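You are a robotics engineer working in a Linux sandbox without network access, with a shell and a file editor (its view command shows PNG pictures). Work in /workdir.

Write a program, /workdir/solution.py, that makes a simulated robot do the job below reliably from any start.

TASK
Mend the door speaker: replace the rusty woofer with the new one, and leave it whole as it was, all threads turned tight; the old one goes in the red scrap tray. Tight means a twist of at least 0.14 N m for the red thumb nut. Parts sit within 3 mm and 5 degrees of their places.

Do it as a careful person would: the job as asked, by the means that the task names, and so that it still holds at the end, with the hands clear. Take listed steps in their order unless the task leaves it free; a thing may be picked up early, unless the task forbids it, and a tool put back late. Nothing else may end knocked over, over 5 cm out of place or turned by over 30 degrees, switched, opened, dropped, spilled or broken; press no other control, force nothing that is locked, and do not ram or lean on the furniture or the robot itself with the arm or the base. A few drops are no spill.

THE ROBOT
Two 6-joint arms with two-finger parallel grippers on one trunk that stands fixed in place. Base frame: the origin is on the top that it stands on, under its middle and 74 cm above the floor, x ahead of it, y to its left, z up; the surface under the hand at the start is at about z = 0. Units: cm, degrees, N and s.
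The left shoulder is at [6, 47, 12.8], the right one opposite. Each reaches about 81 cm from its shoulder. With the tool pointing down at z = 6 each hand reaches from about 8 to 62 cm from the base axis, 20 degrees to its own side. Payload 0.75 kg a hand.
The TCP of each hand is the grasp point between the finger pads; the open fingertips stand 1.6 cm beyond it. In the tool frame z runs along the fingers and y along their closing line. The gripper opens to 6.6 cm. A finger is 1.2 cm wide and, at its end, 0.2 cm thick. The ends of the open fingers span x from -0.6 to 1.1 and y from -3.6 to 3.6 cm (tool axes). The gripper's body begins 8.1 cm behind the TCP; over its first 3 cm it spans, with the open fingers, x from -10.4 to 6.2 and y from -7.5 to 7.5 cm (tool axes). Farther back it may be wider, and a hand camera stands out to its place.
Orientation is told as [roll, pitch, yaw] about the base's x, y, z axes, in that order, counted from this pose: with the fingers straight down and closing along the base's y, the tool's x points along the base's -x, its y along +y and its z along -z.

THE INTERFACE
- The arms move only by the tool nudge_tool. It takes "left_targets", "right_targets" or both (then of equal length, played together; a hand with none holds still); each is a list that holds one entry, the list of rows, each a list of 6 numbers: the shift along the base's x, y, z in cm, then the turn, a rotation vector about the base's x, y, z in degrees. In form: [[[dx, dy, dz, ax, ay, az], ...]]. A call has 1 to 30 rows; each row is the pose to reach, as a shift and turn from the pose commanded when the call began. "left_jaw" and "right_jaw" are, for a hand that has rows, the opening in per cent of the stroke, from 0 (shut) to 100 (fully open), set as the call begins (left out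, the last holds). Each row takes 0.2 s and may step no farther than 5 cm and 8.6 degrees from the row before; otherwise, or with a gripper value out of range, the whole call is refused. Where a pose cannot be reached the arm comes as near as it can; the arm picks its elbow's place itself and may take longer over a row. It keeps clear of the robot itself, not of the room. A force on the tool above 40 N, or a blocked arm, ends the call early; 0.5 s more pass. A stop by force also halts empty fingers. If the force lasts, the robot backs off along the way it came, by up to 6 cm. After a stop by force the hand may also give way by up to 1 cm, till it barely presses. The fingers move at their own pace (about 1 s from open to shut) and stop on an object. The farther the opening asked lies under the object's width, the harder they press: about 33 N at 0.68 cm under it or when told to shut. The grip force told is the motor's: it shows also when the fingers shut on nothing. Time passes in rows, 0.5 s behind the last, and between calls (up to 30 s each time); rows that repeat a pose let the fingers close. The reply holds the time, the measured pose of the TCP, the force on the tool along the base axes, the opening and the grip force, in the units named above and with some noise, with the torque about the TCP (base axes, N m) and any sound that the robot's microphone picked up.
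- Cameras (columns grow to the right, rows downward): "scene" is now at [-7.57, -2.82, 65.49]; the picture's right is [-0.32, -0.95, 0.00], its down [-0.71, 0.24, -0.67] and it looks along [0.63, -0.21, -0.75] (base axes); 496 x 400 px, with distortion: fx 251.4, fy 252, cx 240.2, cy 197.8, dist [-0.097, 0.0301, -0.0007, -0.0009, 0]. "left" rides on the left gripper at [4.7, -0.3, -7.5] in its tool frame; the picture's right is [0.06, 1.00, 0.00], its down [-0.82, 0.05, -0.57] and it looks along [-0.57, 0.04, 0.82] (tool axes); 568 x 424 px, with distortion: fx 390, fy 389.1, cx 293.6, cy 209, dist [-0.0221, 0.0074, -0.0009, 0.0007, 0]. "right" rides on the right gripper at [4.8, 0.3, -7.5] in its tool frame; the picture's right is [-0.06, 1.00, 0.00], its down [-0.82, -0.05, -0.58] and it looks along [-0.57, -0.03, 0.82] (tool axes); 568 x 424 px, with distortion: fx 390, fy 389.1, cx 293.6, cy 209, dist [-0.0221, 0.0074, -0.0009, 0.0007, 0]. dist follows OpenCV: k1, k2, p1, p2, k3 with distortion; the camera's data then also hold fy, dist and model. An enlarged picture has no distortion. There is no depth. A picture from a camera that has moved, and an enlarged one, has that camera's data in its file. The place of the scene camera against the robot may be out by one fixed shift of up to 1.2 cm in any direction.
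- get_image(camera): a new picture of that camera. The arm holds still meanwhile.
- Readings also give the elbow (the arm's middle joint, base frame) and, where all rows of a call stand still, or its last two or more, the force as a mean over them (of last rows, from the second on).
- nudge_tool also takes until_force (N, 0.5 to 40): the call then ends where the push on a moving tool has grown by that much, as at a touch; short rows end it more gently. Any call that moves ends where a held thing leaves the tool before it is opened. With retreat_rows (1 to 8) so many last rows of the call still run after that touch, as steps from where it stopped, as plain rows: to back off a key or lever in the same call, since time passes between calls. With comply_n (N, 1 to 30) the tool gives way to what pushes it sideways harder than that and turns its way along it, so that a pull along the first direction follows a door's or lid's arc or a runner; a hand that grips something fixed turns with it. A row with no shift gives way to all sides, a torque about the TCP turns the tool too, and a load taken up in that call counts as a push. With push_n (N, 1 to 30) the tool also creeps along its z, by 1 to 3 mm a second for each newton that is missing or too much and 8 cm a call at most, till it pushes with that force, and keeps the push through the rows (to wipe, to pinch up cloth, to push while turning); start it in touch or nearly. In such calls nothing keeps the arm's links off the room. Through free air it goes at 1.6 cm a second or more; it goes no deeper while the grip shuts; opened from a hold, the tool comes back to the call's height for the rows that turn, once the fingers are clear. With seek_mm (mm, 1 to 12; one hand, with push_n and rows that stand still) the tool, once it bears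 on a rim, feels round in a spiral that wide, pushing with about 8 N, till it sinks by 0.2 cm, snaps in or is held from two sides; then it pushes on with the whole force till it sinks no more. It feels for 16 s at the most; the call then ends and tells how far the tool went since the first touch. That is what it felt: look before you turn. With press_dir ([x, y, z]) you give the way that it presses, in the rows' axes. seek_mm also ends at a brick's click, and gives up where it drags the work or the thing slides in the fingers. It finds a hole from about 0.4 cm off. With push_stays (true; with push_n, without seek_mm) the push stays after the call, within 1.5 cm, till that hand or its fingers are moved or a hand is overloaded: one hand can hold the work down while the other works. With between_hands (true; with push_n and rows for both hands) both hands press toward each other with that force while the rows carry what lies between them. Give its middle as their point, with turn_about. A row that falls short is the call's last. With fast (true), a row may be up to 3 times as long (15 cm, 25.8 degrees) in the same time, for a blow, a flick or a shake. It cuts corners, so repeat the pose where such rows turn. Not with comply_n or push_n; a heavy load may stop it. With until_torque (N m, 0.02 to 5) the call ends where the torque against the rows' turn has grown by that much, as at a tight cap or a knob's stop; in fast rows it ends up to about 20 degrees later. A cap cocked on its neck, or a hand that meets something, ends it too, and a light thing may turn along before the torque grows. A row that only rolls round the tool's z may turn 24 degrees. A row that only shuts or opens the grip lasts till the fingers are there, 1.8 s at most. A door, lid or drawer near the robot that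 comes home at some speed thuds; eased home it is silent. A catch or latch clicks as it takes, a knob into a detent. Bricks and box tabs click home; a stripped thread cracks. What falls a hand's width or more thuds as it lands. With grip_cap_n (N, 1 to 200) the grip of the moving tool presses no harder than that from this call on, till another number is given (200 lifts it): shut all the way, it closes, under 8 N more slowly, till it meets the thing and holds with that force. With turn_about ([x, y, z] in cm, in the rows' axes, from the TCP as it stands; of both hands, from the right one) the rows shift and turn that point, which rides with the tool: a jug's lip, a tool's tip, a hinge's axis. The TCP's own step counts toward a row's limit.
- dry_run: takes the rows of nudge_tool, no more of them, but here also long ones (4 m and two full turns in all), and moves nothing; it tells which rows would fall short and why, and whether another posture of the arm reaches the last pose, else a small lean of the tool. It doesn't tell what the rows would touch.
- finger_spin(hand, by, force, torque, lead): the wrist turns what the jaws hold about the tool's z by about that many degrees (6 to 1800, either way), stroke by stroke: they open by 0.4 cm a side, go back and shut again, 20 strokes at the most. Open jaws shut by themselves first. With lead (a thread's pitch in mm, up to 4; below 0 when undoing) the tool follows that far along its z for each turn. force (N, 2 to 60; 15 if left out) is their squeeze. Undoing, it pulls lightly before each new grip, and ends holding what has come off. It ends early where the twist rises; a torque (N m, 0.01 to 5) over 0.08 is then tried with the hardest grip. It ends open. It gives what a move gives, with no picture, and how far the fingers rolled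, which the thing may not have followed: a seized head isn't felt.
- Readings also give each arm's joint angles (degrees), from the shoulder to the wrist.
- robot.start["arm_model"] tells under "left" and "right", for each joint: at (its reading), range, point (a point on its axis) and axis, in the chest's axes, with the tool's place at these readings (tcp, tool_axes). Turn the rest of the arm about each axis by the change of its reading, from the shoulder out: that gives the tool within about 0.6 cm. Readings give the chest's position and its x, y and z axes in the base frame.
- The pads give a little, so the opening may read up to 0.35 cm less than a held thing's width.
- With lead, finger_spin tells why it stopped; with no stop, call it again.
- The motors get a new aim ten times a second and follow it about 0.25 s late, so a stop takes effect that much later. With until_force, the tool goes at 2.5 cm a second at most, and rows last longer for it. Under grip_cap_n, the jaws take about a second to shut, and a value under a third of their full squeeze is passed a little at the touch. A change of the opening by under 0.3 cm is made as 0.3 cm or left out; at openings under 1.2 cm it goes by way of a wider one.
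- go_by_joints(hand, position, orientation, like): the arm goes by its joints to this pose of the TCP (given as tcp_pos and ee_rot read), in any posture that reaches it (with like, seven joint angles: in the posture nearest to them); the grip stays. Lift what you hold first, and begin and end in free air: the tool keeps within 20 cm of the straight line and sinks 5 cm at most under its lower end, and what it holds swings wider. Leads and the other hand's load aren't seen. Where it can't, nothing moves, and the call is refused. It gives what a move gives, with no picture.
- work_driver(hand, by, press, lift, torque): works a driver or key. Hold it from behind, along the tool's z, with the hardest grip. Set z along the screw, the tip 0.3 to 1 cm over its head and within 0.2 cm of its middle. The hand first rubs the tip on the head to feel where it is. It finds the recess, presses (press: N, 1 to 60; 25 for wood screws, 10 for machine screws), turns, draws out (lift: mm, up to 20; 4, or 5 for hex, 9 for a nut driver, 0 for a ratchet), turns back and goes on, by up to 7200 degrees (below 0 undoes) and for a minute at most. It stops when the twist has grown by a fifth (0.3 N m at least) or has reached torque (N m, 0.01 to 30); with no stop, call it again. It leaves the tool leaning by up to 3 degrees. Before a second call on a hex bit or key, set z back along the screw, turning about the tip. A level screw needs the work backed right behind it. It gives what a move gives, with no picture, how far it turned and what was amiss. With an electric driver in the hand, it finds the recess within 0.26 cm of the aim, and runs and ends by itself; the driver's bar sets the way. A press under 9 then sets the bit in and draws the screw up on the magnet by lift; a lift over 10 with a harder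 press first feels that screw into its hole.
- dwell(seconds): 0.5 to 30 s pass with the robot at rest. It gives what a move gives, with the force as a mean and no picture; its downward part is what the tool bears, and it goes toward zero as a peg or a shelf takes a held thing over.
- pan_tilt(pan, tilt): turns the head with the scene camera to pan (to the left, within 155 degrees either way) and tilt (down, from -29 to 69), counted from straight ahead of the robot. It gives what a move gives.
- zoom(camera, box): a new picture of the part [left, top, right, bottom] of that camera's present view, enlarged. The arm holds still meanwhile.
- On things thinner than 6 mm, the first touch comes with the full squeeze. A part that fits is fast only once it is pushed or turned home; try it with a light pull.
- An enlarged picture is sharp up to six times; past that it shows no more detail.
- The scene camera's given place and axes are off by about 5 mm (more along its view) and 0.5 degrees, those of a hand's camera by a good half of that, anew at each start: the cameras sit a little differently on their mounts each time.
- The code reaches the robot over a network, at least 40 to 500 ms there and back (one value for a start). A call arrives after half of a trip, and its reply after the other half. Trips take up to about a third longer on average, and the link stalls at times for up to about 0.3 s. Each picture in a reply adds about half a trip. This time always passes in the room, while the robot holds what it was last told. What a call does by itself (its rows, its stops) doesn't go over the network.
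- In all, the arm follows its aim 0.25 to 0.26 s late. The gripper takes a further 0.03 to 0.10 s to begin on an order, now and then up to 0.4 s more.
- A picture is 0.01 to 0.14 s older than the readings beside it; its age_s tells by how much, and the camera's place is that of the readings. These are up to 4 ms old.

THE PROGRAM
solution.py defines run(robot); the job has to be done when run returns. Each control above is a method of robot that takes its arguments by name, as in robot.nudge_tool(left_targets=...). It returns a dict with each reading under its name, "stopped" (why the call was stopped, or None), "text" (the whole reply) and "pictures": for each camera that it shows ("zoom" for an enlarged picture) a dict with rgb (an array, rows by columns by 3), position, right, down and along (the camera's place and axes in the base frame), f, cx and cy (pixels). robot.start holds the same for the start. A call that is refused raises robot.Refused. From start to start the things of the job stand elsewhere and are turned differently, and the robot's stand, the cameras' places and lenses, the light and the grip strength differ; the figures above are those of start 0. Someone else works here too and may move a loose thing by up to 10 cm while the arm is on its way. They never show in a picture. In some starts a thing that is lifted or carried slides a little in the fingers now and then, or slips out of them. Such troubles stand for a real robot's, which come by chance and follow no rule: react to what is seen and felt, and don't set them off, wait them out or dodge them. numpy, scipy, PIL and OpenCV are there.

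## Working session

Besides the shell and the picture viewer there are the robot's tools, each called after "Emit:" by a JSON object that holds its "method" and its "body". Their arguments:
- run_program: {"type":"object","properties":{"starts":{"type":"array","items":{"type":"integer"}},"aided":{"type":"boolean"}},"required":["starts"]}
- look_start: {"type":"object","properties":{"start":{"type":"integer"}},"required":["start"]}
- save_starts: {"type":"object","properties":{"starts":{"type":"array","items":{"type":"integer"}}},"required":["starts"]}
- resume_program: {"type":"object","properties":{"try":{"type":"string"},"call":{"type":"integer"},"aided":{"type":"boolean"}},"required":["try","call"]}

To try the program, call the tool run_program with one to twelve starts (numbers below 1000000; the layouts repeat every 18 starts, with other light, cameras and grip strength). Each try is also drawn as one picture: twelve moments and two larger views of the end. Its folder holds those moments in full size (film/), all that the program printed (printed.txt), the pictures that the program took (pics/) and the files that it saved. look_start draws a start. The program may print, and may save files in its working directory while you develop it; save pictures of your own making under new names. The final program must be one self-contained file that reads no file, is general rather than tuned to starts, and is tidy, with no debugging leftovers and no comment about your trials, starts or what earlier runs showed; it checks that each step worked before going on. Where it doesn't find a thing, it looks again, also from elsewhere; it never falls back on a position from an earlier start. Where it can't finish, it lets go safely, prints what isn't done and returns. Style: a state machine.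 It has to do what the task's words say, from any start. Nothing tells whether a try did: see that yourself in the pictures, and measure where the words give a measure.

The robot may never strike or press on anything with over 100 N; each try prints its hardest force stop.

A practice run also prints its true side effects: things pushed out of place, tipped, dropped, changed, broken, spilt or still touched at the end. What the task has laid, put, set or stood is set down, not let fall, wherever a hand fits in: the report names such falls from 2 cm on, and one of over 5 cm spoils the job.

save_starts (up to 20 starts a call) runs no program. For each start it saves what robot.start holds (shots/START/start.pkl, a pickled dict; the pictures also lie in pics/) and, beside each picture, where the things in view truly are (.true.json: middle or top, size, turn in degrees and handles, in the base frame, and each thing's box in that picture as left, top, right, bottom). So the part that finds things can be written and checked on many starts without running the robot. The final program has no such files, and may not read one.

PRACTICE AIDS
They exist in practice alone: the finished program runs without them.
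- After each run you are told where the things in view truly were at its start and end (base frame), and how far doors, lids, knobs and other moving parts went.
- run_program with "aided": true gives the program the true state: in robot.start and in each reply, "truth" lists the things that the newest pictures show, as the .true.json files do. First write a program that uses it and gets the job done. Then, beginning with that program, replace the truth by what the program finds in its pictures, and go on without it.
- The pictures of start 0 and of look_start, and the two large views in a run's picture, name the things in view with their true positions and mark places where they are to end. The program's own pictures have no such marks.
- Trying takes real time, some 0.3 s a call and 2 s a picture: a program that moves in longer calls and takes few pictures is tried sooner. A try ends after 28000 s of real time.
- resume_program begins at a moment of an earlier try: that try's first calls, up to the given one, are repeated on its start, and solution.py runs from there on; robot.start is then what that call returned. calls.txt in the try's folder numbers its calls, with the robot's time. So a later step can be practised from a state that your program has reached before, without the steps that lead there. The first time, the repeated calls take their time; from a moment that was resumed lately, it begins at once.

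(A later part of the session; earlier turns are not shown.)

```bash
cd /workdir; python3 -c "
import pickle,json,numpy as np
from PIL import Image
ims=[]
for s in range(18):
    d=pickle.load(open(f'shots/{s}/start.pkl','rb'))
    ims.append(d['pictures']['scene']['rgb'])
    t=json.load(open(f'shots/{s}/pics/000_scene.true.json'))
    print(s,d['left_tcp_pos'],d['right_tcp_pos'],d['head pan, tilt'] if 'head pan, tilt' in d else '',d['pictures']['scene']['position'], d['pictures']['scene']['rgb'].shape)
    tt=t if isinstance(t,list) else t.get('things',t)
    for x in tt: print('    ',{k:v for k,v in x.items() if k!='box'})
for k in range(2):
    Image.fromarray(np.vstack([np.hstack(ims[k*9+r*3:k*9+r*3+3]) for r in range(3)])).save(f'/tmp/m{k}.png')
"
```

```text
0 [39.55, 47.04, 20.39] [28.23, -30.92, 35.82] [-18.5, 48.3] [-7.57 -2.82 65.49] (400, 496, 3)
     {'name': 'new woofer', 'centre': [35.9, 11.7, 3.6], 'size': [15.5, 11.8, 4.8], 'yaw': -9.0, 'tilt': 0, 'foot_top_z': [1.2, 6.0], 'handles': [[35.9, 11.7, 5.1]]}
     {'name': 'grey splash cover', 'centre': [33.8, -14.8, 8.1], 'size': [18.1, 13.9, 7.5], 'yaw': -90.0, 'tilt': 0, 'foot_top_z': [4.3, 11.8], 'handles': [[33.8, -14.8, 11.0]]}
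     {'name': 'scrap', 'top': [37.8, -39.1, 1.6], 'size': [18.4, 18.4], 'yaw': -90.0}
     {'name': 'green work shorts', 'centre': [33.2, 33.1, 3.4], 'corners': [[22.7, 38.6, 0.1], [25.8, 23.8, 3.4], [48.1, 29.3, 0.2], [45.6, 41.2, 0.3]], 'top_z': 11.5, 'own_corners': [[32.2, 28.5, 0.1], [45.1, 29.4, 0.1], [45.0, 39.8, 0.5], [30.2, 42.4, 0.2]], 'lies_open': 0.18, 'neck': [40.8, 35.1, 0.1]}
     {'name': 'red scrap tray', 'centre': [37.8, -39.1, 2.6], 'size': [19.0, 19.0, 2.8], 'yaw': -90.0, 'tilt': 0, 'foot_top_z': [1.2, 4.0]}
     {'name': 'speaker baffle', 'centre': [33.8, -14.8, 3.5], 'size': [21.0, 16.0, 4.5], 'yaw': -90.0, 'tilt': 0, 'foot_top_z': [1.2, 5.7]}
     {'name': 'green work board', 'centre': [35.8, -14.8, 0.6], 'size': [70.0, 28.0, 1.2], 'yaw': -90.0, 'tilt': 0, 'foot_top_z': [0.0, 1.2]}
1 [29.03, 1.15, 23.55] [27.43, -31.66, 36.37] [-15.0, 60.3] [-8.85 -1.92 63.77] (400, 496, 3)
     {'name': 'new woofer', 'centre': [32.2, 9.3, 3.6], 'size': [15.5, 11.8, 4.8], 'yaw': -44.0, 'tilt': 0, 'foot_top_z': [1.2, 6.0], 'handles': [[32.2, 9.3, 5.1]]}
     {'name': 'grey splash cover', 'centre': [28.8, -14.8, 8.1], 'size': [18.1, 13.9, 7.5], 'yaw': -90.0, 'tilt': 0, 'foot_top_z': [4.3, 11.8], 'handles': [[28.8, -14.8, 11.0]]}
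     {'name': 'scrap', 'top': [32.8, -39.1, 1.6], 'size': [18.4, 18.4], 'yaw': -90.0}
     {'name': 'speaker baffle', 'centre': [28.8, -14.8, 3.5], 'size': [21.0, 16.0, 4.5], 'yaw': -90.0, 'tilt': 0, 'foot_top_z': [1.2, 5.7]}
     {'name': 'green work board', 'centre': [30.8, -14.8, 0.6], 'size': [70.0, 28.0, 1.2], 'yaw': -90.0, 'tilt': 0, 'foot_top_z': [0.0, 1.2]}
     {'name': 'speaker leaflet', 'centre': [57.2, -8.3, 13.3], 'size': [42.0, 19.3, 26.5], 'yaw': -89.0, 'tilt': 0, 'foot_top_z': [0.0, 26.5]}
     {'name': 'red scrap tray', 'centre': [32.8, -39.1, 2.6], 'size': [19.0, 19.0, 2.8], 'yaw': -90.0, 'tilt': 0, 'foot_top_z': [1.2, 4.0]}
     {'name': 'green work shorts', 'centre': [28.2, 33.1, 3.4], 'corners': [[17.7, 38.6, 0.1], [20.8, 23.8, 3.4], [43.1, 29.3, 0.2], [40.6, 41.2, 0.3]], 'top_z': 11.5, 'own_corners': [[27.2, 28.5, 0.1], [40.1, 29.4, 0.1], [40.0, 39.8, 0.5], [25.2, 42.4, 0.2]], 'lies_open': 0.18, 'neck': [35.8, 35.1, 0.1]}
2 [29.04, 0.32, 22.91] [39.06, -41.2, 28.48] [-9.3, 57.2] [-8.29 -1.27 64.18] (400, 496, 3)
     {'name': 'new woofer', 'centre': [37.7, 5.8, 3.6], 'size': [15.5, 11.8, 4.8], 'yaw': 78.0, 'tilt': 0, 'foot_top_z': [1.2, 6.0], 'handles': [[37.7, 5.8, 5.1]]}
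     {'name': 'grey splash cover', 'centre': [33.8, -14.8, 8.1], 'size': [18.1, 13.9, 7.5], 'yaw': -90.0, 'tilt': 0, 'foot_top_z': [4.3, 11.8], 'handles': [[33.8, -14.8, 11.0]]}
     {'name': 'scrap', 'top': [37.8, -39.1, 1.6], 'size': [18.4, 18.4], 'yaw': -90.0}
     {'name': 'speaker baffle', 'centre': [33.8, -14.8, 3.5], 'size': [21.0, 16.0, 4.5], 'yaw': -90.0, 'tilt': 0, 'foot_top_z': [1.2, 5.7]}
     {'name': 'red scrap tray', 'centre': [37.8, -39.1, 2.6], 'size': [19.0, 19.0, 2.8], 'yaw': -90.0, 'tilt': 0, 'foot_top_z': [1.2, 4.0]}
     {'name': 'green work board', 'centre': [35.8, -14.8, 0.6], 'size': [70.0, 28.0, 1.2], 'yaw': -90.0, 'tilt': 0, 'foot_top_z': [0.0, 1.2]}
     {'name': 'green work shorts', 'centre': [33.2, 33.1, 3.4], 'corners': [[22.7, 38.6, 0.1], [25.8, 23.8, 3.4], [48.1, 29.3, 0.2], [45.6, 41.2, 0.3]], 'top_z': 11.5, 'own_corners': [[32.2, 28.5, 0.1], [45.1, 29.4, 0.1], [45.0, 39.8, 0.5], [30.2, 42.4, 0.2]], 'lies_open': 0.18, 'neck': [40.8, 35.1, 0.1]}
     {'name': 'speaker leaflet', 'centre': [62.8, -14.5, 13.3], 'size': [42.0, 19.3, 26.5], 'yaw': -92.0, 'tilt': 0, 'foot_top_z': [0.0, 26.5]}
3 [39.67, 47.04, 28.13] [32.49, -33.53, 28.53] [-20.4, 61.6] [-9.23 -2.52 63.61] (400, 496, 3)
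     {'name': 'new woofer', 'centre': [33.6, 11.7, 3.6], 'size': [15.5, 11.8, 4.8], 'yaw': -26.0, 'tilt': 0, 'foot_top_z': [1.2, 6.0], 'handles': [[33.6, 11.7, 5.1]]}
     {'name': 'grey splash cover', 'centre': [33.8, -14.8, 8.1], 'size': [18.1, 13.9, 7.5], 'yaw': -90.0, 'tilt': 0, 'foot_top_z': [4.3, 11.8], 'handles': [[33.8, -14.8, 11.0]]}
     {'name': 'scrap', 'top': [37.8, -39.1, 1.6], 'size': [18.4, 18.4], 'yaw': -90.0}
     {'name': 'red scrap tray', 'centre': [37.8, -39.1, 2.6], 'size': [19.0, 19.0, 2.8], 'yaw': -90.0, 'tilt': 0, 'foot_top_z': [1.2, 4.0]}
     {'name': 'green work shorts', 'centre': [33.2, 33.1, 3.4], 'corners': [[22.7, 38.6, 0.1], [25.8, 23.8, 3.4], [48.1, 29.3, 0.2], [45.6, 41.2, 0.3]], 'top_z': 11.5, 'own_corners': [[32.2, 28.5, 0.1], [45.1, 29.4, 0.1], [45.0, 39.8, 0.5], [30.2, 42.4, 0.2]], 'lies_open': 0.18, 'neck': [40.8, 35.1, 0.1]}
     {'name': 'speaker baffle', 'centre': [33.8, -14.8, 3.5], 'size': [21.0, 16.0, 4.5], 'yaw': -90.0, 'tilt': 0, 'foot_top_z': [1.2, 5.7]}
     {'name': 'green work board', 'centre': [35.8, -14.8, 0.6], 'size': [70.0, 28.0, 1.2], 'yaw': -90.0, 'tilt': 0, 'foot_top_z': [0.0, 1.2]}
     {'name': 'speaker leaflet', 'centre': [62.8, -13.8, 13.3], 'size': [42.0, 19.3, 26.5], 'yaw': -90.0, 'tilt': 0, 'foot_top_z': [0.0, 26.5]}
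4 [29.01, 1.0, 23.54] [29.83, -29.37, 33.7] [-8.6, 66.9] [-9.63 -0.95 62.97] (400, 496, 3)
     {'name': 'new woofer', 'centre': [29.3, 11.8, 3.6], 'size': [15.5, 11.8, 4.8], 'yaw': 80.0, 'tilt': 0, 'foot_top_z': [1.2, 6.0], 'handles': [[29.3, 11.8, 5.1]]}
     {'name': 'grey splash cover', 'centre': [28.8, -14.8, 8.1], 'size': [18.1, 13.9, 7.5], 'yaw': -90.0, 'tilt': 0, 'foot_top_z': [4.3, 11.8], 'handles': [[28.8, -14.8, 11.0]]}
     {'name': 'scrap', 'top': [32.8, -39.1, 1.6], 'size': [18.4, 18.4], 'yaw': -90.0}
     {'name': 'speaker baffle', 'centre': [28.8, -14.8, 3.5], 'size': [21.0, 16.0, 4.5], 'yaw': -90.0, 'tilt': 0, 'foot_top_z': [1.2, 5.7]}
     {'name': 'green work board', 'centre': [30.8, -14.8, 0.6], 'size': [70.0, 28.0, 1.2], 'yaw': -90.0, 'tilt': 0, 'foot_top_z': [0.0, 1.2]}
     {'name': 'speaker leaflet', 'centre': [57.1, -11.4, 13.3], 'size': [42.0, 19.3, 26.5], 'yaw': -88.0, 'tilt': 0, 'foot_top_z': [0.0, 26.5]}
     {'name': 'red scrap tray', 'centre': [32.8, -39.1, 2.6], 'size': [19.0, 19.0, 2.8], 'yaw': -90.0, 'tilt': 0, 'foot_top_z': [1.2, 4.0]}
     {'name': 'green work shorts', 'centre': [28.2, 33.1, 3.4], 'corners': [[17.7, 38.6, 0.1], [20.8, 23.8, 3.4], [43.1, 29.3, 0.2], [40.6, 41.2, 0.3]], 'top_z': 11.5, 'own_corners': [[27.2, 28.5, 0.1], [40.1, 29.4, 0.1], [40.0, 39.8, 0.5], [25.2, 42.4, 0.2]], 'lies_open': 0.18, 'neck': [35.8, 35.1, 0.1]}
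5 [39.67, 46.98, 28.31] [34.97, -36.83, 28.74] [-21.5, 57.4] [-8.75 -2.85 64.15] (400, 496, 3)
     {'name': 'new woofer', 'centre': [28.2, 11.7, 3.6], 'size': [15.5, 11.8, 4.8], 'yaw': 76.0, 'tilt': 0, 'foot_top_z': [1.2, 6.0], 'handles': [[28.2, 11.7, 5.1]]}
     {'name': 'grey splash cover', 'centre': [28.8, -14.8, 8.1], 'size': [18.1, 13.9, 7.5], 'yaw': -90.0, 'tilt': 0, 'foot_top_z': [4.3, 11.8], 'handles': [[28.8, -14.8, 11.0]]}
     {'name': 'scrap', 'top': [32.8, -39.1, 1.6], 'size': [18.4, 18.4], 'yaw': -90.0}
     {'name': 'red scrap tray', 'centre': [32.8, -39.1, 2.6], 'size': [19.0, 19.0, 2.8], 'yaw': -90.0, 'tilt': 0, 'foot_top_z': [1.2, 4.0]}
     {'name': 'green work shorts', 'centre': [28.2, 33.1, 3.4], 'corners': [[17.7, 38.6, 0.1], [20.8, 23.8, 3.4], [43.1, 29.3, 0.2], [40.6, 41.2, 0.3]], 'top_z': 11.5, 'own_corners': [[27.2, 28.5, 0.1], [40.1, 29.4, 0.1], [40.0, 39.8, 0.5], [25.2, 42.4, 0.2]], 'lies_open': 0.18, 'neck': [35.8, 35.1, 0.1]}
     {'name': 'speaker baffle', 'centre': [28.8, -14.8, 3.5], 'size': [21.0, 16.0, 4.5], 'yaw': -90.0, 'tilt': 0, 'foot_top_z': [1.2, 5.7]}
     {'name': 'green work board', 'centre': [30.8, -14.8, 0.6], 'size': [70.0, 28.0, 1.2], 'yaw': -90.0, 'tilt': 0, 'foot_top_z': [0.0, 1.2]}
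     {'name': 'speaker leaflet', 'centre': [57.2, -12.6, 13.3], 'size': [42.0, 19.3, 26.5], 'yaw': -87.0, 'tilt': 0, 'foot_top_z': [0.0, 26.5]}
6 [30.07, 46.97, 32.45] [28.66, -30.52, 32.82] [-17.4, 50.0] [-7.7  -2.6  65.22] (400, 496, 3)
     {'name': 'new woofer', 'centre': [37.5, 7.2, 3.6], 'size': [15.5, 11.8, 4.8], 'yaw': 41.0, 'tilt': 0, 'foot_top_z': [1.2, 6.0], 'handles': [[37.5, 7.2, 5.1]]}
     {'name': 'grey splash cover', 'centre': [33.8, -14.8, 8.1], 'size': [18.1, 13.9, 7.5], 'yaw': -90.0, 'tilt': 0, 'foot_top_z': [4.3, 11.8], 'handles': [[33.8, -14.8, 11.0]]}
     {'name': 'scrap', 'top': [37.8, -39.1, 1.6], 'size': [18.4, 18.4], 'yaw': -90.0}
     {'name': 'green work shorts', 'centre': [33.2, 33.1, 3.4], 'corners': [[22.7, 38.6, 0.1], [25.8, 23.8, 3.4], [48.1, 29.3, 0.2], [45.6, 41.2, 0.3]], 'top_z': 11.5, 'own_corners': [[32.2, 28.5, 0.1], [45.1, 29.4, 0.1], [45.0, 39.8, 0.5], [30.2, 42.4, 0.2]], 'lies_open': 0.18, 'neck': [40.8, 35.1, 0.1]}
     {'name': 'red scrap tray', 'centre': [37.8, -39.1, 2.6], 'size': [19.0, 19.0, 2.8], 'yaw': -90.0, 'tilt': 0, 'foot_top_z': [1.2, 4.0]}
     {'name': 'speaker baffle', 'centre': [33.8, -14.8, 3.5], 'size': [21.0, 16.0, 4.5], 'yaw': -90.0, 'tilt': 0, 'foot_top_z': [1.2, 5.7]}
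     {'name': 'green work board', 'centre': [35.8, -14.8, 0.6], 'size': [70.0, 28.0, 1.2], 'yaw': -90.0, 'tilt': 0, 'foot_top_z': [0.0, 1.2]}
     {'name': 'speaker leaflet', 'centre': [61.2, -20.2, 13.3], 'size': [42.0, 19.3, 26.5], 'yaw': -90.0, 'tilt': 0, 'foot_top_z': [0.0, 26.5]}
7 [29.05, 1.21, 23.57] [29.29, -19.95, 27.63] [-9.1, 52.2] [-7.66 -1.33 64.89] (400, 496, 3)
     {'name': 'new woofer', 'centre': [36.5, 17.8, 3.6], 'size': [15.5, 11.8, 4.8], 'yaw': 114.0, 'tilt': 0, 'foot_top_z': [1.2, 6.0], 'handles': [[36.5, 17.8, 5.1]]}
     {'name': 'grey splash cover', 'centre': [33.8, -9.8, 8.1], 'size': [18.1, 13.9, 7.5], 'yaw': -90.0, 'tilt': 0, 'foot_top_z': [4.3, 11.8], 'handles': [[33.8, -9.8, 11.0]]}
     {'name': 'scrap', 'top': [37.8, -34.1, 1.6], 'size': [18.4, 18.4], 'yaw': -90.0}
     {'name': 'speaker baffle', 'centre': [33.8, -9.8, 3.5], 'size': [21.0, 16.0, 4.5], 'yaw': -90.0, 'tilt': 0, 'foot_top_z': [1.2, 5.7]}
     {'name': 'green work board', 'centre': [35.8, -9.8, 0.6], 'size': [70.0, 28.0, 1.2], 'yaw': -90.0, 'tilt': 0, 'foot_top_z': [0.0, 1.2]}
     {'name': 'red scrap tray', 'centre': [37.8, -34.1, 2.6], 'size': [19.0, 19.0, 2.8], 'yaw': -90.0, 'tilt': 0, 'foot_top_z': [1.2, 4.0]}
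     {'name': 'speaker leaflet', 'centre': [61.9, -7.2, 13.3], 'size': [42.0, 19.3, 26.5], 'yaw': -91.0, 'tilt': 0, 'foot_top_z': [0.0, 26.5]}
     {'name': 'green work shorts', 'centre': [33.2, 38.1, 3.4], 'corners': [[22.7, 43.6, 0.1], [25.8, 28.8, 3.4], [48.1, 34.4, 0.2], [45.6, 46.2, 0.3]], 'top_z': 11.5, 'own_corners': [[32.2, 33.5, 0.1], [45.1, 34.4, 0.1], [45.0, 44.9, 0.5], [30.2, 47.4, 0.2]], 'lies_open': 0.18, 'neck': [40.8, 40.1, 0.1]}
8 [29.03, 0.49, 23.51] [33.48, -25.09, 23.73] [-5.9, 50.9] [-7.45 -0.88 65.09] (400, 496, 3)
     {'name': 'new woofer', 'centre': [31.6, 10.1, 3.6], 'size': [15.5, 11.8, 4.8], 'yaw': 19.0, 'tilt': 0, 'foot_top_z': [1.2, 6.0], 'handles': [[31.6, 10.1, 5.1]]}
     {'name': 'grey splash cover', 'centre': [33.8, -9.8, 8.1], 'size': [18.1, 13.9, 7.5], 'yaw': -90.0, 'tilt': 0, 'foot_top_z': [4.3, 11.8], 'handles': [[33.8, -9.8, 11.0]]}
     {'name': 'scrap', 'top': [37.8, -34.1, 1.6], 'size': [18.4, 18.4], 'yaw': -90.0}
     {'name': 'speaker baffle', 'centre': [33.8, -9.8, 3.5], 'size': [21.0, 16.0, 4.5], 'yaw': -90.0, 'tilt': 0, 'foot_top_z': [1.2, 5.7]}
     {'name': 'red scrap tray', 'centre': [37.8, -34.1, 2.6], 'size': [19.0, 19.0, 2.8], 'yaw': -90.0, 'tilt': 0, 'foot_top_z': [1.2, 4.0]}
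     {'name': 'green work board', 'centre': [35.8, -9.8, 0.6], 'size': [70.0, 28.0, 1.2], 'yaw': -90.0, 'tilt': 0, 'foot_top_z': [0.0, 1.2]}
     {'name': 'speaker leaflet', 'centre': [62.6, -8.7, 13.3], 'size': [42.0, 19.3, 26.5], 'yaw': -88.0, 'tilt': 0, 'foot_top_z': [0.0, 26.5]}
     {'name': 'green work shorts', 'centre': [33.2, 38.1, 3.4], 'corners': [[22.7, 43.6, 0.1], [25.8, 28.8, 3.4], [48.1, 34.3, 0.2], [45.6, 46.2, 0.3]], 'top_z': 11.5, 'own_corners': [[32.2, 33.5, 0.1], [45.1, 34.4, 0.1], [45.0, 44.8, 0.5], [30.2, 47.4, 0.2]], 'lies_open': 0.18, 'neck': [40.8, 40.1, 0.1]}
9 [28.95, 2.23, 23.61] [30.57, -28.55, 33.82] [-13.1, 60.4] [-8.81 -1.68 63.75] (400, 496, 3)
     {'name': 'new woofer', 'centre': [38.4, 10.8, 3.6], 'size': [15.5, 11.8, 4.8], 'yaw': 36.0, 'tilt': 0, 'foot_top_z': [1.2, 6.0], 'handles': [[38.4, 10.8, 5.1]]}
     {'name': 'grey splash cover', 'centre': [33.8, -14.8, 8.1], 'size': [18.1, 13.9, 7.5], 'yaw': -90.0, 'tilt': 0, 'foot_top_z': [4.3, 11.8], 'handles': [[33.8, -14.8, 11.0]]}
     {'name': 'scrap', 'top': [37.8, -39.1, 1.6], 'size': [18.4, 18.4], 'yaw': -90.0}
     {'name': 'speaker baffle', 'centre': [33.8, -14.8, 3.5], 'size': [21.0, 16.0, 4.5], 'yaw': -90.0, 'tilt': 0, 'foot_top_z': [1.2, 5.7]}
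     {'name': 'green work board', 'centre': [35.8, -14.8, 0.6], 'size': [70.0, 28.0, 1.2], 'yaw': -90.0, 'tilt': 0, 'foot_top_z': [0.0, 1.2]}
     {'name': 'red scrap tray', 'centre': [37.8, -39.1, 2.6], 'size': [19.0, 19.0, 2.8], 'yaw': -90.0, 'tilt': 0, 'foot_top_z': [1.2, 4.0]}
     {'name': 'green work shorts', 'centre': [33.2, 33.1, 3.4], 'corners': [[22.7, 38.6, 0.1], [25.8, 23.8, 3.4], [48.1, 29.4, 0.2], [45.6, 41.2, 0.3]], 'top_z': 11.5, 'own_corners': [[32.2, 28.5, 0.1], [45.1, 29.4, 0.1], [45.0, 39.9, 0.5], [30.2, 42.4, 0.2]], 'lies_open': 0.18, 'neck': [40.8, 35.1, 0.1]}
     {'name': 'speaker leaflet', 'centre': [63.0, -13.8, 13.3], 'size': [42.0, 19.3, 26.5], 'yaw': -90.0, 'tilt': 0, 'foot_top_z': [0.0, 26.5]}
10 [39.65, 46.97, 26.28] [34.84, -38.47, 26.81] [-9.1, 54.4] [-7.92 -1.3  64.58] (400, 496, 3)
     {'name': 'new woofer', 'centre': [39.4, 12.3, 3.6], 'size': [15.5, 11.8, 4.8], 'yaw': 81.0, 'tilt': 0, 'foot_top_z': [1.2, 6.0], 'handles': [[39.4, 12.3, 5.1]]}
     {'name': 'grey splash cover', 'centre': [33.8, -14.8, 8.1], 'size': [18.1, 13.9, 7.5], 'yaw': -90.0, 'tilt': 0, 'foot_top_z': [4.3, 11.8], 'handles': [[33.8, -14.8, 11.0]]}
     {'name': 'scrap', 'top': [37.8, -39.1, 1.6], 'size': [18.4, 18.4], 'yaw': -90.0}
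     {'name': 'red scrap tray', 'centre': [37.8, -39.1, 2.6], 'size': [19.0, 19.0, 2.8], 'yaw': -90.0, 'tilt': 0, 'foot_top_z': [1.2, 4.0]}
     {'name': 'green work shorts', 'centre': [33.2, 33.1, 3.4], 'corners': [[22.7, 38.6, 0.1], [25.8, 23.8, 3.4], [48.1, 29.3, 0.2], [45.6, 41.2, 0.3]], 'top_z': 11.5, 'own_corners': [[32.2, 28.5, 0.1], [45.1, 29.4, 0.1], [45.0, 39.8, 0.5], [30.2, 42.4, 0.2]], 'lies_open': 0.18, 'neck': [40.8, 35.1, 0.1]}
     {'name': 'speaker baffle', 'centre': [33.8, -14.8, 3.5], 'size': [21.0, 16.0, 4.5], 'yaw': -90.0, 'tilt': 0, 'foot_top_z': [1.2, 5.7]}
     {'name': 'green work board', 'centre': [35.8, -14.8, 0.6], 'size': [70.0, 28.0, 1.2], 'yaw': -90.0, 'tilt': 0, 'foot_top_z': [0.0, 1.2]}
     {'name': 'speaker leaflet', 'centre': [62.3, -9.7, 13.3], 'size': [42.0, 19.3, 26.5], 'yaw': -88.0, 'tilt': 0, 'foot_top_z': [0.0, 26.5]}
11 [28.95, 2.39, 23.54] [29.09, -30.07, 32.32] [-21.1, 47.8] [-7.66 -3.22 65.56] (400, 496, 3)
     {'name': 'new woofer', 'centre': [35.4, 10.4, 3.6], 'size': [15.5, 11.8, 4.8], 'yaw': -63.0, 'tilt': 0, 'foot_top_z': [1.2, 6.0], 'handles': [[35.4, 10.4, 5.1]]}
     {'name': 'grey splash cover', 'centre': [33.8, -14.8, 8.1], 'size': [18.1, 13.9, 7.5], 'yaw': -90.0, 'tilt': 0, 'foot_top_z': [4.3, 11.8], 'handles': [[33.8, -14.8, 11.0]]}
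     {'name': 'scrap', 'top': [37.8, -39.1, 1.6], 'size': [18.4, 18.4], 'yaw': -90.0}
     {'name': 'speaker baffle', 'centre': [33.8, -14.8, 3.5], 'size': [21.0, 16.0, 4.5], 'yaw': -90.0, 'tilt': 0, 'foot_top_z': [1.2, 5.7]}
     {'name': 'green work board', 'centre': [35.8, -14.8, 0.6], 'size': [70.0, 28.0, 1.2], 'yaw': -90.0, 'tilt': 0, 'foot_top_z': [0.0, 1.2]}
     {'name': 'red scrap tray', 'centre': [37.8, -39.1, 2.6], 'size': [19.0, 19.0, 2.8], 'yaw': -90.0, 'tilt': 0, 'foot_top_z': [1.2, 4.0]}
     {'name': 'green work shorts', 'centre': [33.2, 33.1, 3.4], 'corners': [[22.7, 38.6, 0.1], [25.8, 23.8, 3.4], [48.1, 29.4, 0.2], [45.6, 41.2, 0.3]], 'top_z': 11.5, 'own_corners': [[32.2, 28.5, 0.1], [45.1, 29.4, 0.1], [45.0, 39.9, 0.5], [30.2, 42.4, 0.2]], 'lies_open': 0.18, 'neck': [40.8, 35.1, 0.1]}
     {'name': 'speaker leaflet', 'centre': [62.6, -16.6, 13.3], 'size': [42.0, 19.3, 26.5], 'yaw': -89.0, 'tilt': 0, 'foot_top_z': [0.0, 26.5]}
12 [39.65, 47.02, 27.4] [31.16, -33.88, 27.86] [-18.4, 56.2] [-8.46 -2.51 64.32] (400, 496, 3)
     {'name': 'new woofer', 'centre': [33.4, 6.0, 3.6], 'size': [15.5, 11.8, 4.8], 'yaw': 26.0, 'tilt': 0, 'foot_top_z': [1.2, 6.0], 'handles': [[33.4, 6.0, 5.1]]}
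     {'name': 'grey splash cover', 'centre': [28.8, -14.8, 8.1], 'size': [18.1, 13.9, 7.5], 'yaw': -90.0, 'tilt': 0, 'foot_top_z': [4.3, 11.8], 'handles': [[28.8, -14.8, 11.0]]}
     {'name': 'scrap', 'top': [32.8, -39.1, 1.6], 'size': [18.4, 18.4], 'yaw': -90.0}
     {'name': 'red scrap tray', 'centre': [32.8, -39.1, 2.6], 'size': [19.0, 19.0, 2.8], 'yaw': -90.0, 'tilt': 0, 'foot_top_z': [1.2, 4.0]}
     {'name': 'green work shorts', 'centre': [28.2, 33.1, 3.4], 'corners': [[17.7, 38.6, 0.1], [20.8, 23.8, 3.4], [43.1, 29.3, 0.2], [40.6, 41.2, 0.3]], 'top_z': 11.5, 'own_corners': [[27.2, 28.5, 0.1], [40.1, 29.4, 0.1], [40.0, 39.9, 0.5], [25.2, 42.4, 0.2]], 'lies_open': 0.18, 'neck': [35.8, 35.1, 0.1]}
     {'name': 'speaker baffle', 'centre': [28.8, -14.8, 3.5], 'size': [21.0, 16.0, 4.5], 'yaw': -90.0, 'tilt': 0, 'foot_top_z': [1.2, 5.7]}
     {'name': 'green work board', 'centre': [30.8, -14.8, 0.6], 'size': [70.0, 28.0, 1.2], 'yaw': -90.0, 'tilt': 0, 'foot_top_z': [0.0, 1.2]}
     {'name': 'speaker leaflet', 'centre': [56.8, -14.9, 13.3], 'size': [42.0, 19.3, 26.5], 'yaw': -90.0, 'tilt': 0, 'foot_top_z': [0.0, 26.5]}
13 [28.99, 0.83, 23.51] [30.82, -28.32, 32.18] [-5.7, 53.1] [-7.71 -0.83 64.75] (400, 496, 3)
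     {'name': 'new woofer', 'centre': [37.7, 13.9, 3.6], 'size': [15.5, 11.8, 4.8], 'yaw': -150.0, 'tilt': 0, 'foot_top_z': [1.2, 6.0], 'handles': [[37.7, 13.9, 5.1]]}
     {'name': 'grey splash cover', 'centre': [33.8, -9.8, 8.1], 'size': [18.1, 13.9, 7.5], 'yaw': -90.0, 'tilt': 0, 'foot_top_z': [4.3, 11.8], 'handles': [[33.8, -9.8, 11.0]]}
     {'name': 'scrap', 'top': [37.8, -34.1, 1.6], 'size': [18.4, 18.4], 'yaw': -90.0}
     {'name': 'speaker baffle', 'centre': [33.8, -9.8, 3.5], 'size': [21.0, 16.0, 4.5], 'yaw': -90.0, 'tilt': 0, 'foot_top_z': [1.2, 5.7]}
     {'name': 'green work board', 'centre': [35.8, -9.8, 0.6], 'size': [70.0, 28.0, 1.2], 'yaw': -90.0, 'tilt': 0, 'foot_top_z': [0.0, 1.2]}
     {'name': 'red scrap tray', 'centre': [37.8, -34.1, 2.6], 'size': [19.0, 19.0, 2.8], 'yaw': -90.0, 'tilt': 0, 'foot_top_z': [1.2, 4.0]}
     {'name': 'speaker leaflet', 'centre': [62.4, -13.2, 13.3], 'size': [42.0, 19.3, 26.5], 'yaw': -91.0, 'tilt': 0, 'foot_top_z': [0.0, 26.5]}
     {'name': 'green work shorts', 'centre': [33.2, 38.1, 3.4], 'corners': [[22.7, 43.6, 0.1], [25.8, 28.8, 3.4], [48.1, 34.4, 0.2], [45.6, 46.2, 0.3]], 'top_z': 11.5, 'own_corners': [[32.2, 33.5, 0.1], [45.1, 34.4, 0.1], [45.0, 44.9, 0.5], [30.2, 47.4, 0.2]], 'lies_open': 0.18, 'neck': [40.8, 40.1, 0.1]}
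14 [39.63, 47.07, 20.47] [28.11, -30.98, 34.17] [-16.0, 66.0] [-9.68 -1.81 63.07] (400, 496, 3)
     {'name': 'new woofer', 'centre': [36.2, 12.5, 3.6], 'size': [15.5, 11.8, 4.8], 'yaw': -171.0, 'tilt': 0, 'foot_top_z': [1.2, 6.0], 'handles': [[36.2, 12.5, 5.1]]}
     {'name': 'grey splash cover', 'centre': [28.8, -14.8, 8.1], 'size': [18.1, 13.9, 7.5], 'yaw': -90.0, 'tilt': 0, 'foot_top_z': [4.3, 11.8], 'handles': [[28.8, -14.8, 11.0]]}
     {'name': 'scrap', 'top': [32.8, -39.1, 1.6], 'size': [18.4, 18.4], 'yaw': -90.0}
     {'name': 'green work shorts', 'centre': [28.2, 33.1, 3.4], 'corners': [[17.7, 38.6, 0.1], [20.8, 23.8, 3.4], [43.1, 29.3, 0.2], [40.6, 41.2, 0.3]], 'top_z': 11.5, 'own_corners': [[27.2, 28.5, 0.1], [40.1, 29.4, 0.1], [40.0, 39.8, 0.5], [25.2, 42.4, 0.2]], 'lies_open': 0.18, 'neck': [35.8, 35.1, 0.1]}
     {'name': 'red scrap tray', 'centre': [32.8, -39.1, 2.6], 'size': [19.0, 19.0, 2.8], 'yaw': -90.0, 'tilt': 0, 'foot_top_z': [1.2, 4.0]}
     {'name': 'speaker baffle', 'centre': [28.8, -14.8, 3.5], 'size': [21.0, 16.0, 4.5], 'yaw': -90.0, 'tilt': 0, 'foot_top_z': [1.2, 5.7]}
     {'name': 'green work board', 'centre': [30.8, -14.8, 0.6], 'size': [70.0, 28.0, 1.2], 'yaw': -90.0, 'tilt': 0, 'foot_top_z': [0.0, 1.2]}
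     {'name': 'speaker leaflet', 'centre': [56.9, -10.4, 13.3], 'size': [42.0, 19.3, 26.5], 'yaw': -91.0, 'tilt': 0, 'foot_top_z': [0.0, 26.5]}
15 [39.71, 47.07, 29.25] [30.52, -39.02, 29.64] [-10.4, 59.8] [-8.66 -1.34 63.83] (400, 496, 3)
     {'name': 'new woofer', 'centre': [35.6, 6.3, 3.6], 'size': [15.5, 11.8, 4.8], 'yaw': -150.0, 'tilt': 0, 'foot_top_z': [1.2, 6.0], 'handles': [[35.6, 6.3, 5.1]]}
     {'name': 'grey splash cover', 'centre': [28.8, -14.8, 8.1], 'size': [18.1, 13.9, 7.5], 'yaw': -90.0, 'tilt': 0, 'foot_top_z': [4.3, 11.8], 'handles': [[28.8, -14.8, 11.0]]}
     {'name': 'scrap', 'top': [32.8, -39.1, 1.6], 'size': [18.4, 18.4], 'yaw': -90.0}
     {'name': 'red scrap tray', 'centre': [32.8, -39.1, 2.6], 'size': [19.0, 19.0, 2.8], 'yaw': -90.0, 'tilt': 0, 'foot_top_z': [1.2, 4.0]}
     {'name': 'green work shorts', 'centre': [28.2, 33.1, 3.4], 'corners': [[17.7, 38.6, 0.1], [20.8, 23.8, 3.4], [43.1, 29.3, 0.2], [40.6, 41.2, 0.3]], 'top_z': 11.5, 'own_corners': [[27.2, 28.5, 0.1], [40.1, 29.4, 0.1], [40.0, 39.9, 0.5], [25.2, 42.4, 0.2]], 'lies_open': 0.18, 'neck': [35.8, 35.1, 0.1]}
     {'name': 'speaker baffle', 'centre': [28.8, -14.8, 3.5], 'size': [21.0, 16.0, 4.5], 'yaw': -90.0, 'tilt': 0, 'foot_top_z': [1.2, 5.7]}
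     {'name': 'green work board', 'centre': [30.8, -14.8, 0.6], 'size': [70.0, 28.0, 1.2], 'yaw': -90.0, 'tilt': 0, 'foot_top_z': [0.0, 1.2]}
     {'name': 'speaker leaflet', 'centre': [57.4, -14.4, 13.3], 'size': [42.0, 19.3, 26.5], 'yaw': -88.0, 'tilt': 0, 'foot_top_z': [0.0, 26.5]}
16 [29.01, 1.69, 23.61] [34.98, -36.69, 28.01] [-18.9, 51.4] [-7.92 -2.77 65.01] (400, 496, 3)
     {'name': 'new woofer', 'centre': [31.3, 8.3, 3.6], 'size': [15.5, 11.8, 4.8], 'yaw': -56.0, 'tilt': 0, 'foot_top_z': [1.2, 6.0], 'handles': [[31.3, 8.3, 5.1]]}
     {'name': 'grey splash cover', 'centre': [33.8, -14.8, 8.1], 'size': [18.1, 13.9, 7.5], 'yaw': -90.0, 'tilt': 0, 'foot_top_z': [4.3, 11.8], 'handles': [[33.8, -14.8, 11.0]]}
     {'name': 'scrap', 'top': [37.8, -39.1, 1.6], 'size': [18.4, 18.4], 'yaw': -90.0}
     {'name': 'red scrap tray', 'centre': [37.8, -39.1, 2.6], 'size': [19.0, 19.0, 2.8], 'yaw': -90.0, 'tilt': 0, 'foot_top_z': [1.2, 4.0]}
     {'name': 'speaker baffle', 'centre': [33.8, -14.8, 3.5], 'size': [21.0, 16.0, 4.5], 'yaw': -90.0, 'tilt': 0, 'foot_top_z': [1.2, 5.7]}
     {'name': 'green work board', 'centre': [35.8, -14.8, 0.6], 'size': [70.0, 28.0, 1.2], 'yaw': -90.0, 'tilt': 0, 'foot_top_z': [0.0, 1.2]}
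     {'name': 'green work shorts', 'centre': [33.2, 33.1, 3.4], 'corners': [[22.7, 38.6, 0.1], [25.8, 23.8, 3.4], [48.1, 29.4, 0.2], [45.6, 41.2, 0.3]], 'top_z': 11.5, 'own_corners': [[32.2, 28.5, 0.1], [45.1, 29.4, 0.1], [45.0, 39.9, 0.5], [30.2, 42.4, 0.2]], 'lies_open': 0.18, 'neck': [40.8, 35.1, 0.1]}
     {'name': 'speaker leaflet', 'centre': [62.3, -14.2, 13.3], 'size': [42.0, 19.3, 26.5], 'yaw': -91.0, 'tilt': 0, 'foot_top_z': [0.0, 26.5]}
17 [30.05, 47.03, 32.6] [27.61, -31.47, 33.07] [-18.0, 55.0] [-8.3  -2.5  64.49] (400, 496, 3)
     {'name': 'new woofer', 'centre': [37.2, 8.1, 3.6], 'size': [15.5, 11.8, 4.8], 'yaw': 116.0, 'tilt': 0, 'foot_top_z': [1.2, 6.0], 'handles': [[37.2, 8.1, 5.1]]}
     {'name': 'grey splash cover', 'centre': [28.8, -14.8, 8.1], 'size': [18.1, 13.9, 7.5], 'yaw': -90.0, 'tilt': 0, 'foot_top_z': [4.3, 11.8], 'handles': [[28.8, -14.8, 11.0]]}
     {'name': 'scrap', 'top': [32.8, -39.1, 1.6], 'size': [18.4, 18.4], 'yaw': -90.0}
     {'name': 'green work shorts', 'centre': [28.2, 33.1, 3.4], 'corners': [[17.7, 38.6, 0.1], [20.8, 23.8, 3.4], [43.1, 29.3, 0.2], [40.6, 41.2, 0.3]], 'top_z': 11.5, 'own_corners': [[27.2, 28.5, 0.1], [40.1, 29.4, 0.1], [40.0, 39.8, 0.5], [25.2, 42.4, 0.2]], 'lies_open': 0.18, 'neck': [35.8, 35.1, 0.1]}
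     {'name': 'red scrap tray', 'centre': [32.8, -39.1, 2.6], 'size': [19.0, 19.0, 2.8], 'yaw': -90.0, 'tilt': 0, 'foot_top_z': [1.2, 4.0]}
     {'name': 'speaker baffle', 'centre': [28.8, -14.8, 3.5], 'size': [21.0, 16.0, 4.5], 'yaw': -90.0, 'tilt': 0, 'foot_top_z': [1.2, 5.7]}
     {'name': 'green work board', 'centre': [30.8, -14.8, 0.6], 'size': [70.0, 28.0, 1.2], 'yaw': -90.0, 'tilt': 0, 'foot_top_z': [0.0, 1.2]}
     {'name': 'speaker leaflet', 'centre': [57.3, -12.1, 13.3], 'size': [42.0, 19.3, 26.5], 'yaw': -89.0, 'tilt': 0, 'foot_top_z': [0.0, 26.5]}
```

View /tmp/m0.png

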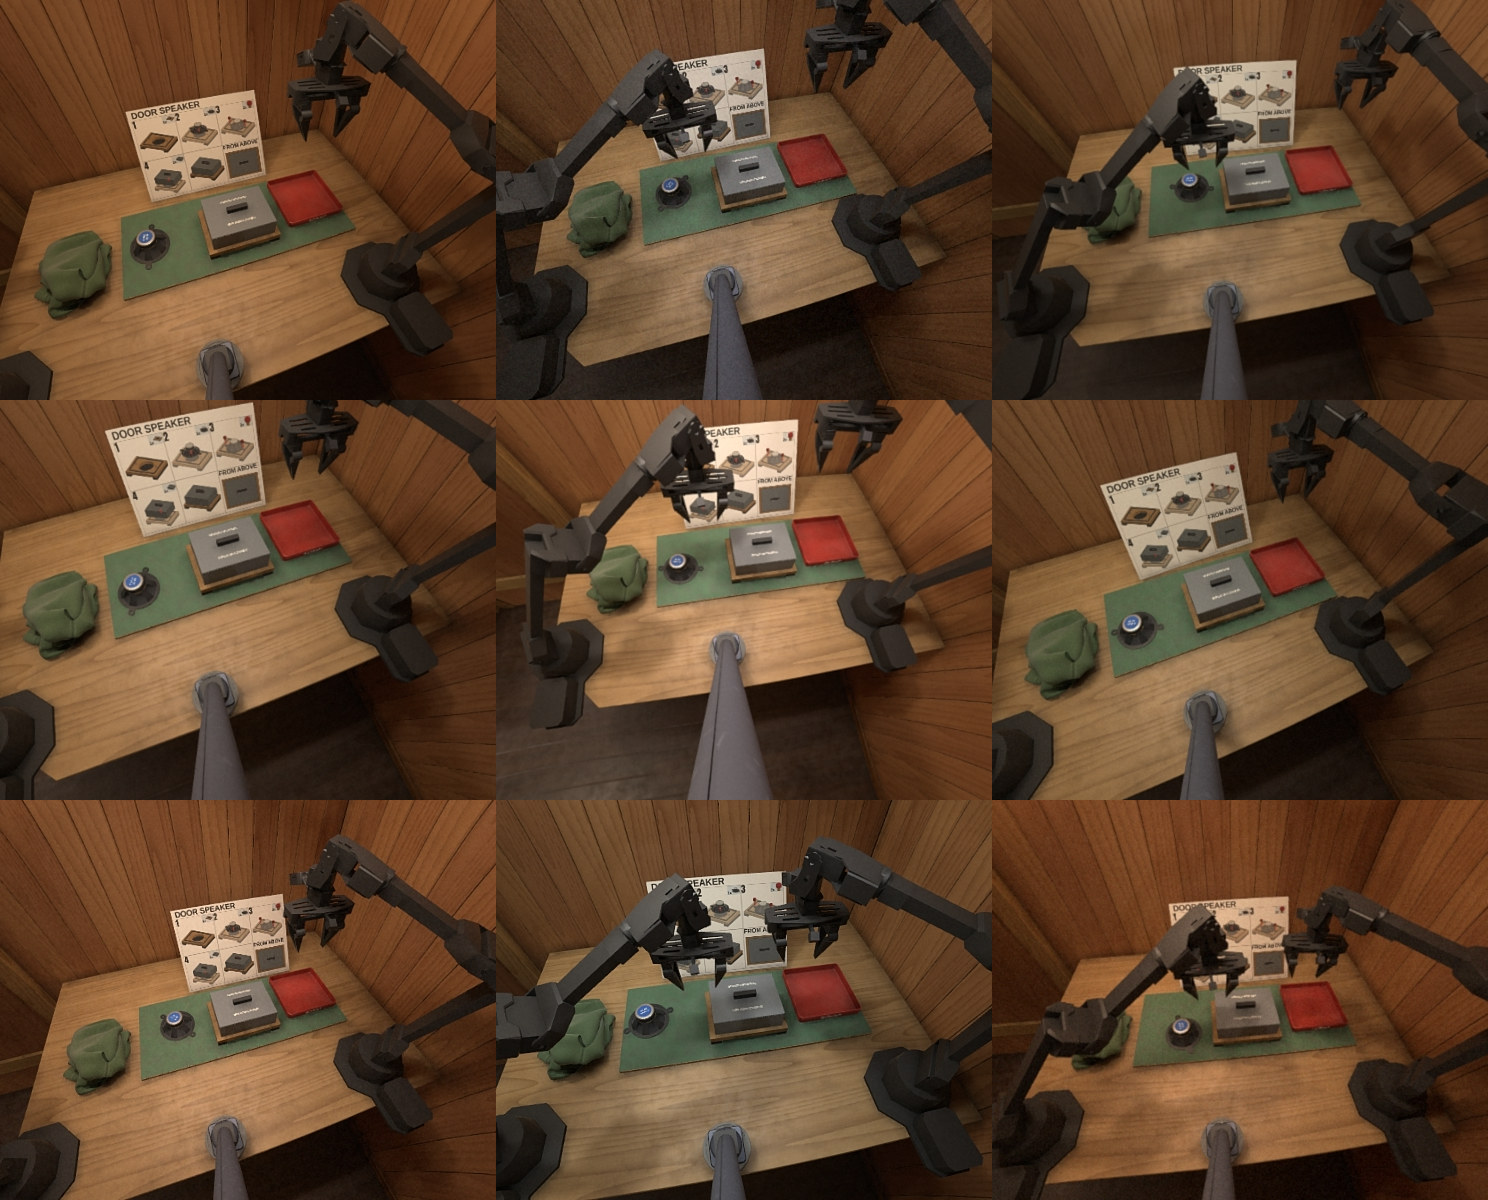

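View /tmp/m1.png

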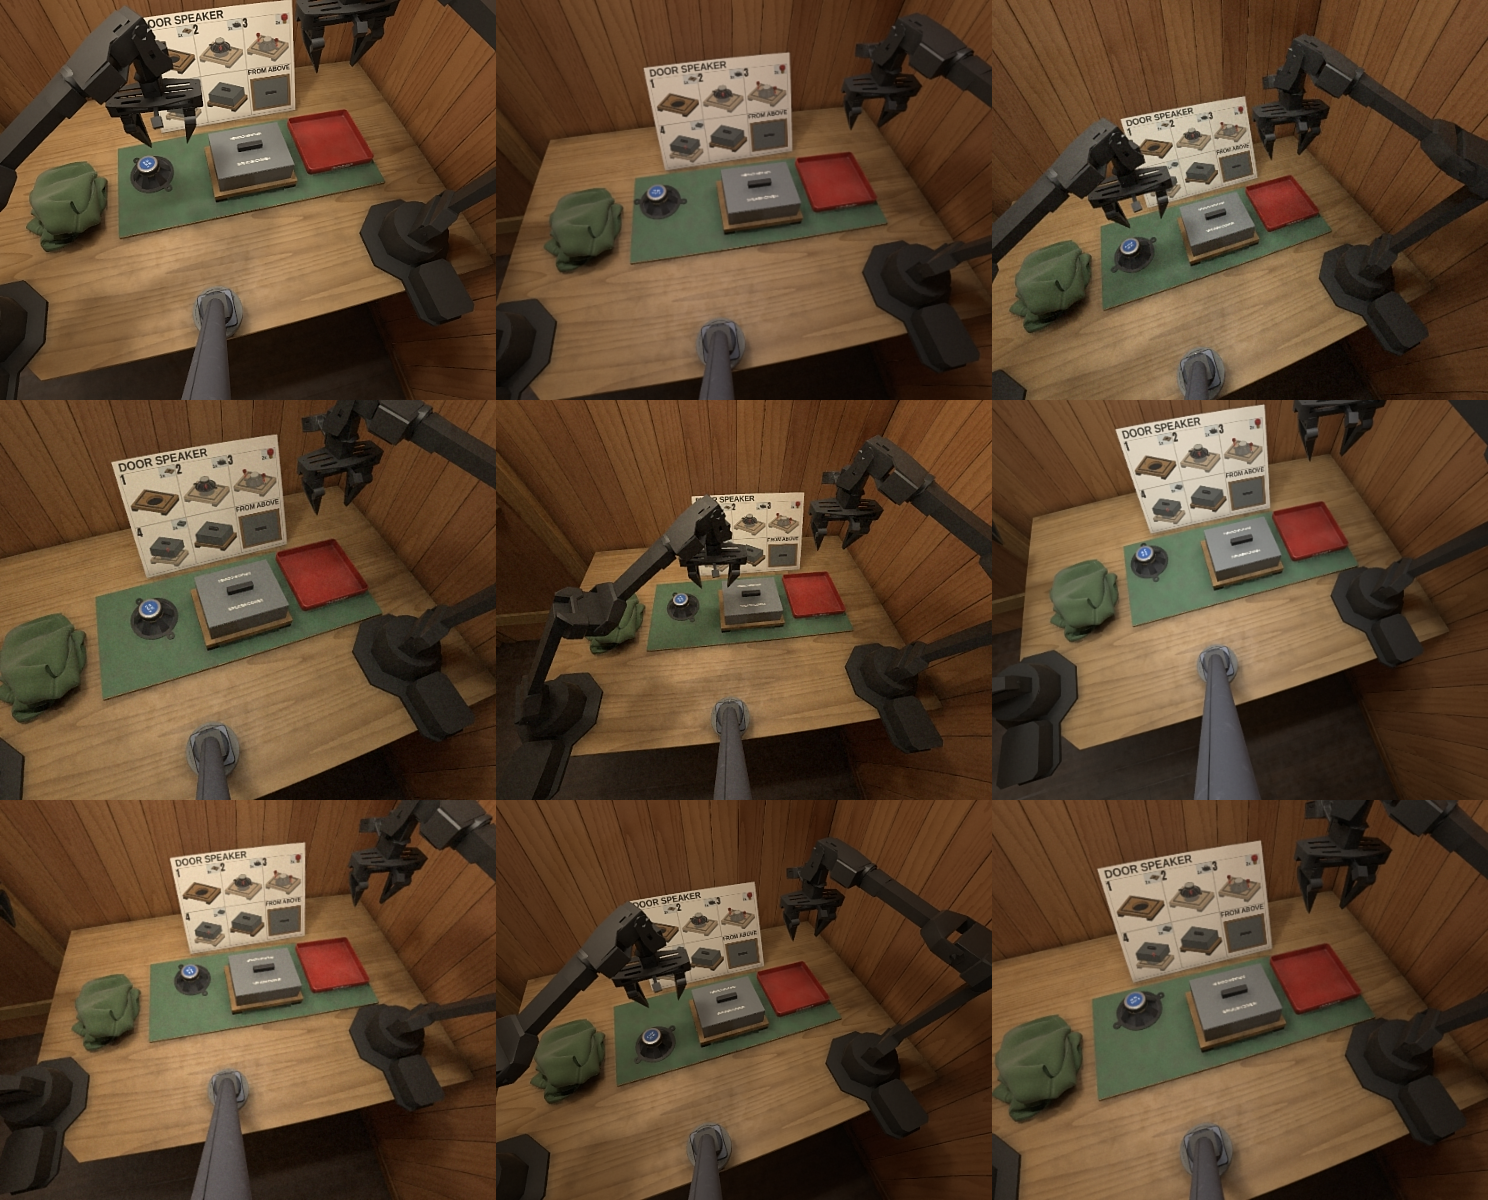

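```bash
cd /workdir; cat > solution.py <<'EOF'
import numpy as np
from PIL import Image
def run(robot):
    print(robot.start.keys())
    print(robot.start.get('truth'))
    print([a for a in dir(robot) if not a.startswith('_')])
    for i,b in enumerate([[120,85,275,205],[125,105,205,165],[180,95,260,155],[135,145,215,205],[190,135,270,195],[115,210,185,280],[190,175,290,265],[260,160,350,235]]):
        r=robot.zoom(camera='scene',box=b)
        p=r['pictures']['zoom']
        print({k:v for k,v in p.items() if k!='rgb'},p['rgb'].shape, r['time_s'])
    r=robot.zoom(camera='right',box=[320,220,568,424])
    print(r['text'])
    print(r.get('truth'))
EOF
```

```text
(no output)
```

Emit:
{"method": "run_program", "body": {"starts": [0], "aided": true}}

```text
start 0: the program crashed; ended at 0 s after 1 calls; force stops 0; side effects: none; picture: runs/002_start0/film.png
truly, at the start (base frame, cm): new woofer middle [35.9, 11.7, 3.6], turned -9.0 degrees; grey splash cover middle [33.8, -14.8, 8.1], turned -90.0 degrees; scrap top [37.8, -39.1, 1.6], turned -90.0 degrees; green work shorts middle [33.2, 33.1, 3.4], its own corners (two of the hem, then the upper outer ends) [[32.2, 28.5, 0.1], [45.1, 29.4, 0.1], [45.0, 39.8, 0.5], [30.2, 42.4, 0.2]], the middle of its top edge [40.8, 35.1, 0.1], 18% lying open; red scrap tray middle [37.8, -39.1, 2.6], turned -90.0 degrees; speaker baffle middle [33.8, -14.8, 3.5], turned -90.0 degrees; green work board middle [35.8, -14.8, 0.6], turned -90.0 degrees
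truly, at the end (base frame, cm): new woofer middle [35.9, 11.7, 3.6], turned -9.0 degrees; grey splash cover middle [33.8, -14.8, 8.1], turned -90.0 degrees; scrap top [37.8, -39.1, 1.6], turned -90.0 degrees; green work shorts middle [33.2, 33.1, 3.4], its own corners (two of the hem, then the upper outer ends) [[32.2, 28.5, 0.1], [45.1, 29.4, 0.1], [45.0, 39.8, 0.5], [30.2, 42.4, 0.2]], the middle of its top edge [40.8, 35.1, 0.1], 18% lying open; red scrap tray middle [37.8, -39.1, 2.6], turned -90.0 degrees; speaker baffle middle [33.8, -14.8, 3.5], turned -90.0 degrees; green work board middle [35.8, -14.8, 0.6], turned -90.0 degrees
dict_keys(['stopped', 'text', 'time_s', 'left_tcp_pos', 'left_ee_rot', 'left_wrist_force', 'left_wrist_torque', 'left_grip_width', 'left_finger_force', 'left_joint angles', 'left_elbow', 'right_tcp_pos', 'right_ee_rot', 'right_wrist_force', 'right_wrist_torque', 'right_grip_width', 'right_finger_force', 'right_joint angles', 'right_elbow', 'chest position', 'chest axes', 'head pan, tilt', 'truth', 'pictures', 'arm_model'])
[{'name': 'new woofer', 'centre': [35.9, 11.7, 3.6], 'size': [15.5, 11.8, 4.8], 'yaw': -9.0, 'tilt': 0, 'foot_top_z': [1.2, 6.0], 'handles': [[35.9, 11.7, 5.1]]}, {'name': 'grey splash cover', 'centre': [33.8, -14.8, 8.1], 'size': [18.1, 13.9, 7.5], 'yaw': -90.0, 'tilt': 0, 'foot_top_z': [4.3, 11.8], 'handles': [[33.8, -14.8, 11.0]]}, {'name': 'scrap', 'top': [37.8, -39.1, 1.6], 'size': [18.4, 18.4], 'yaw': -90.0}, {'name': 'green work shorts', 'centre': [33.2, 33.1, 3.4], 'corners': [[22.7, 38.6, 0.1], [25.8, 23.8, 3.4], [48.1, 29.3, 0.2], [45.6, 41.2, 0.3]], 'top_z': 11.5, 'own_corners': [[32.2, 28.5, 0.1], [45.1, 29.4, 0.1], [45.0, 39.8, 0.5], [30.2, 42.4, 0.2]], 'lies_open': 0.18, 'neck': [40.8, 35.1, 0.1]}, {'name':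 'red scrap tray', 'centre': [37.8, -39.1, 2.6], 'size': [19.0, 19.0, 2.8], 'yaw': -90.0, 'tilt': 0, 'foot_top_z': [1.2, 4.0]}, {'name': 'speaker baffle', 'centre': [33.8, -14.8, 3.5], 'size': [21.0, 16.0, 4.5], 'yaw': -90.0, 'tilt': 0, 'foot_top_z': [1.2, 5.7]}, {'name': 'green work board', 'centre': [35.8, -14.8, 0.6], 'size': [70.0, 28.0, 1.2], 'yaw': -90.0, 'tilt': 0, 'foot_top_z': [0.0, 1.2]}]
['Refused', 'start']
Traceback (most recent call last):
  File "solution.py", line 10, in run
    print({k:v for k,v in p.items() if k!='rgb'},p['rgb'].shape, r['time_s'])
                                                                 ~^^^^^^^^^^
KeyError: 'time_s'
```

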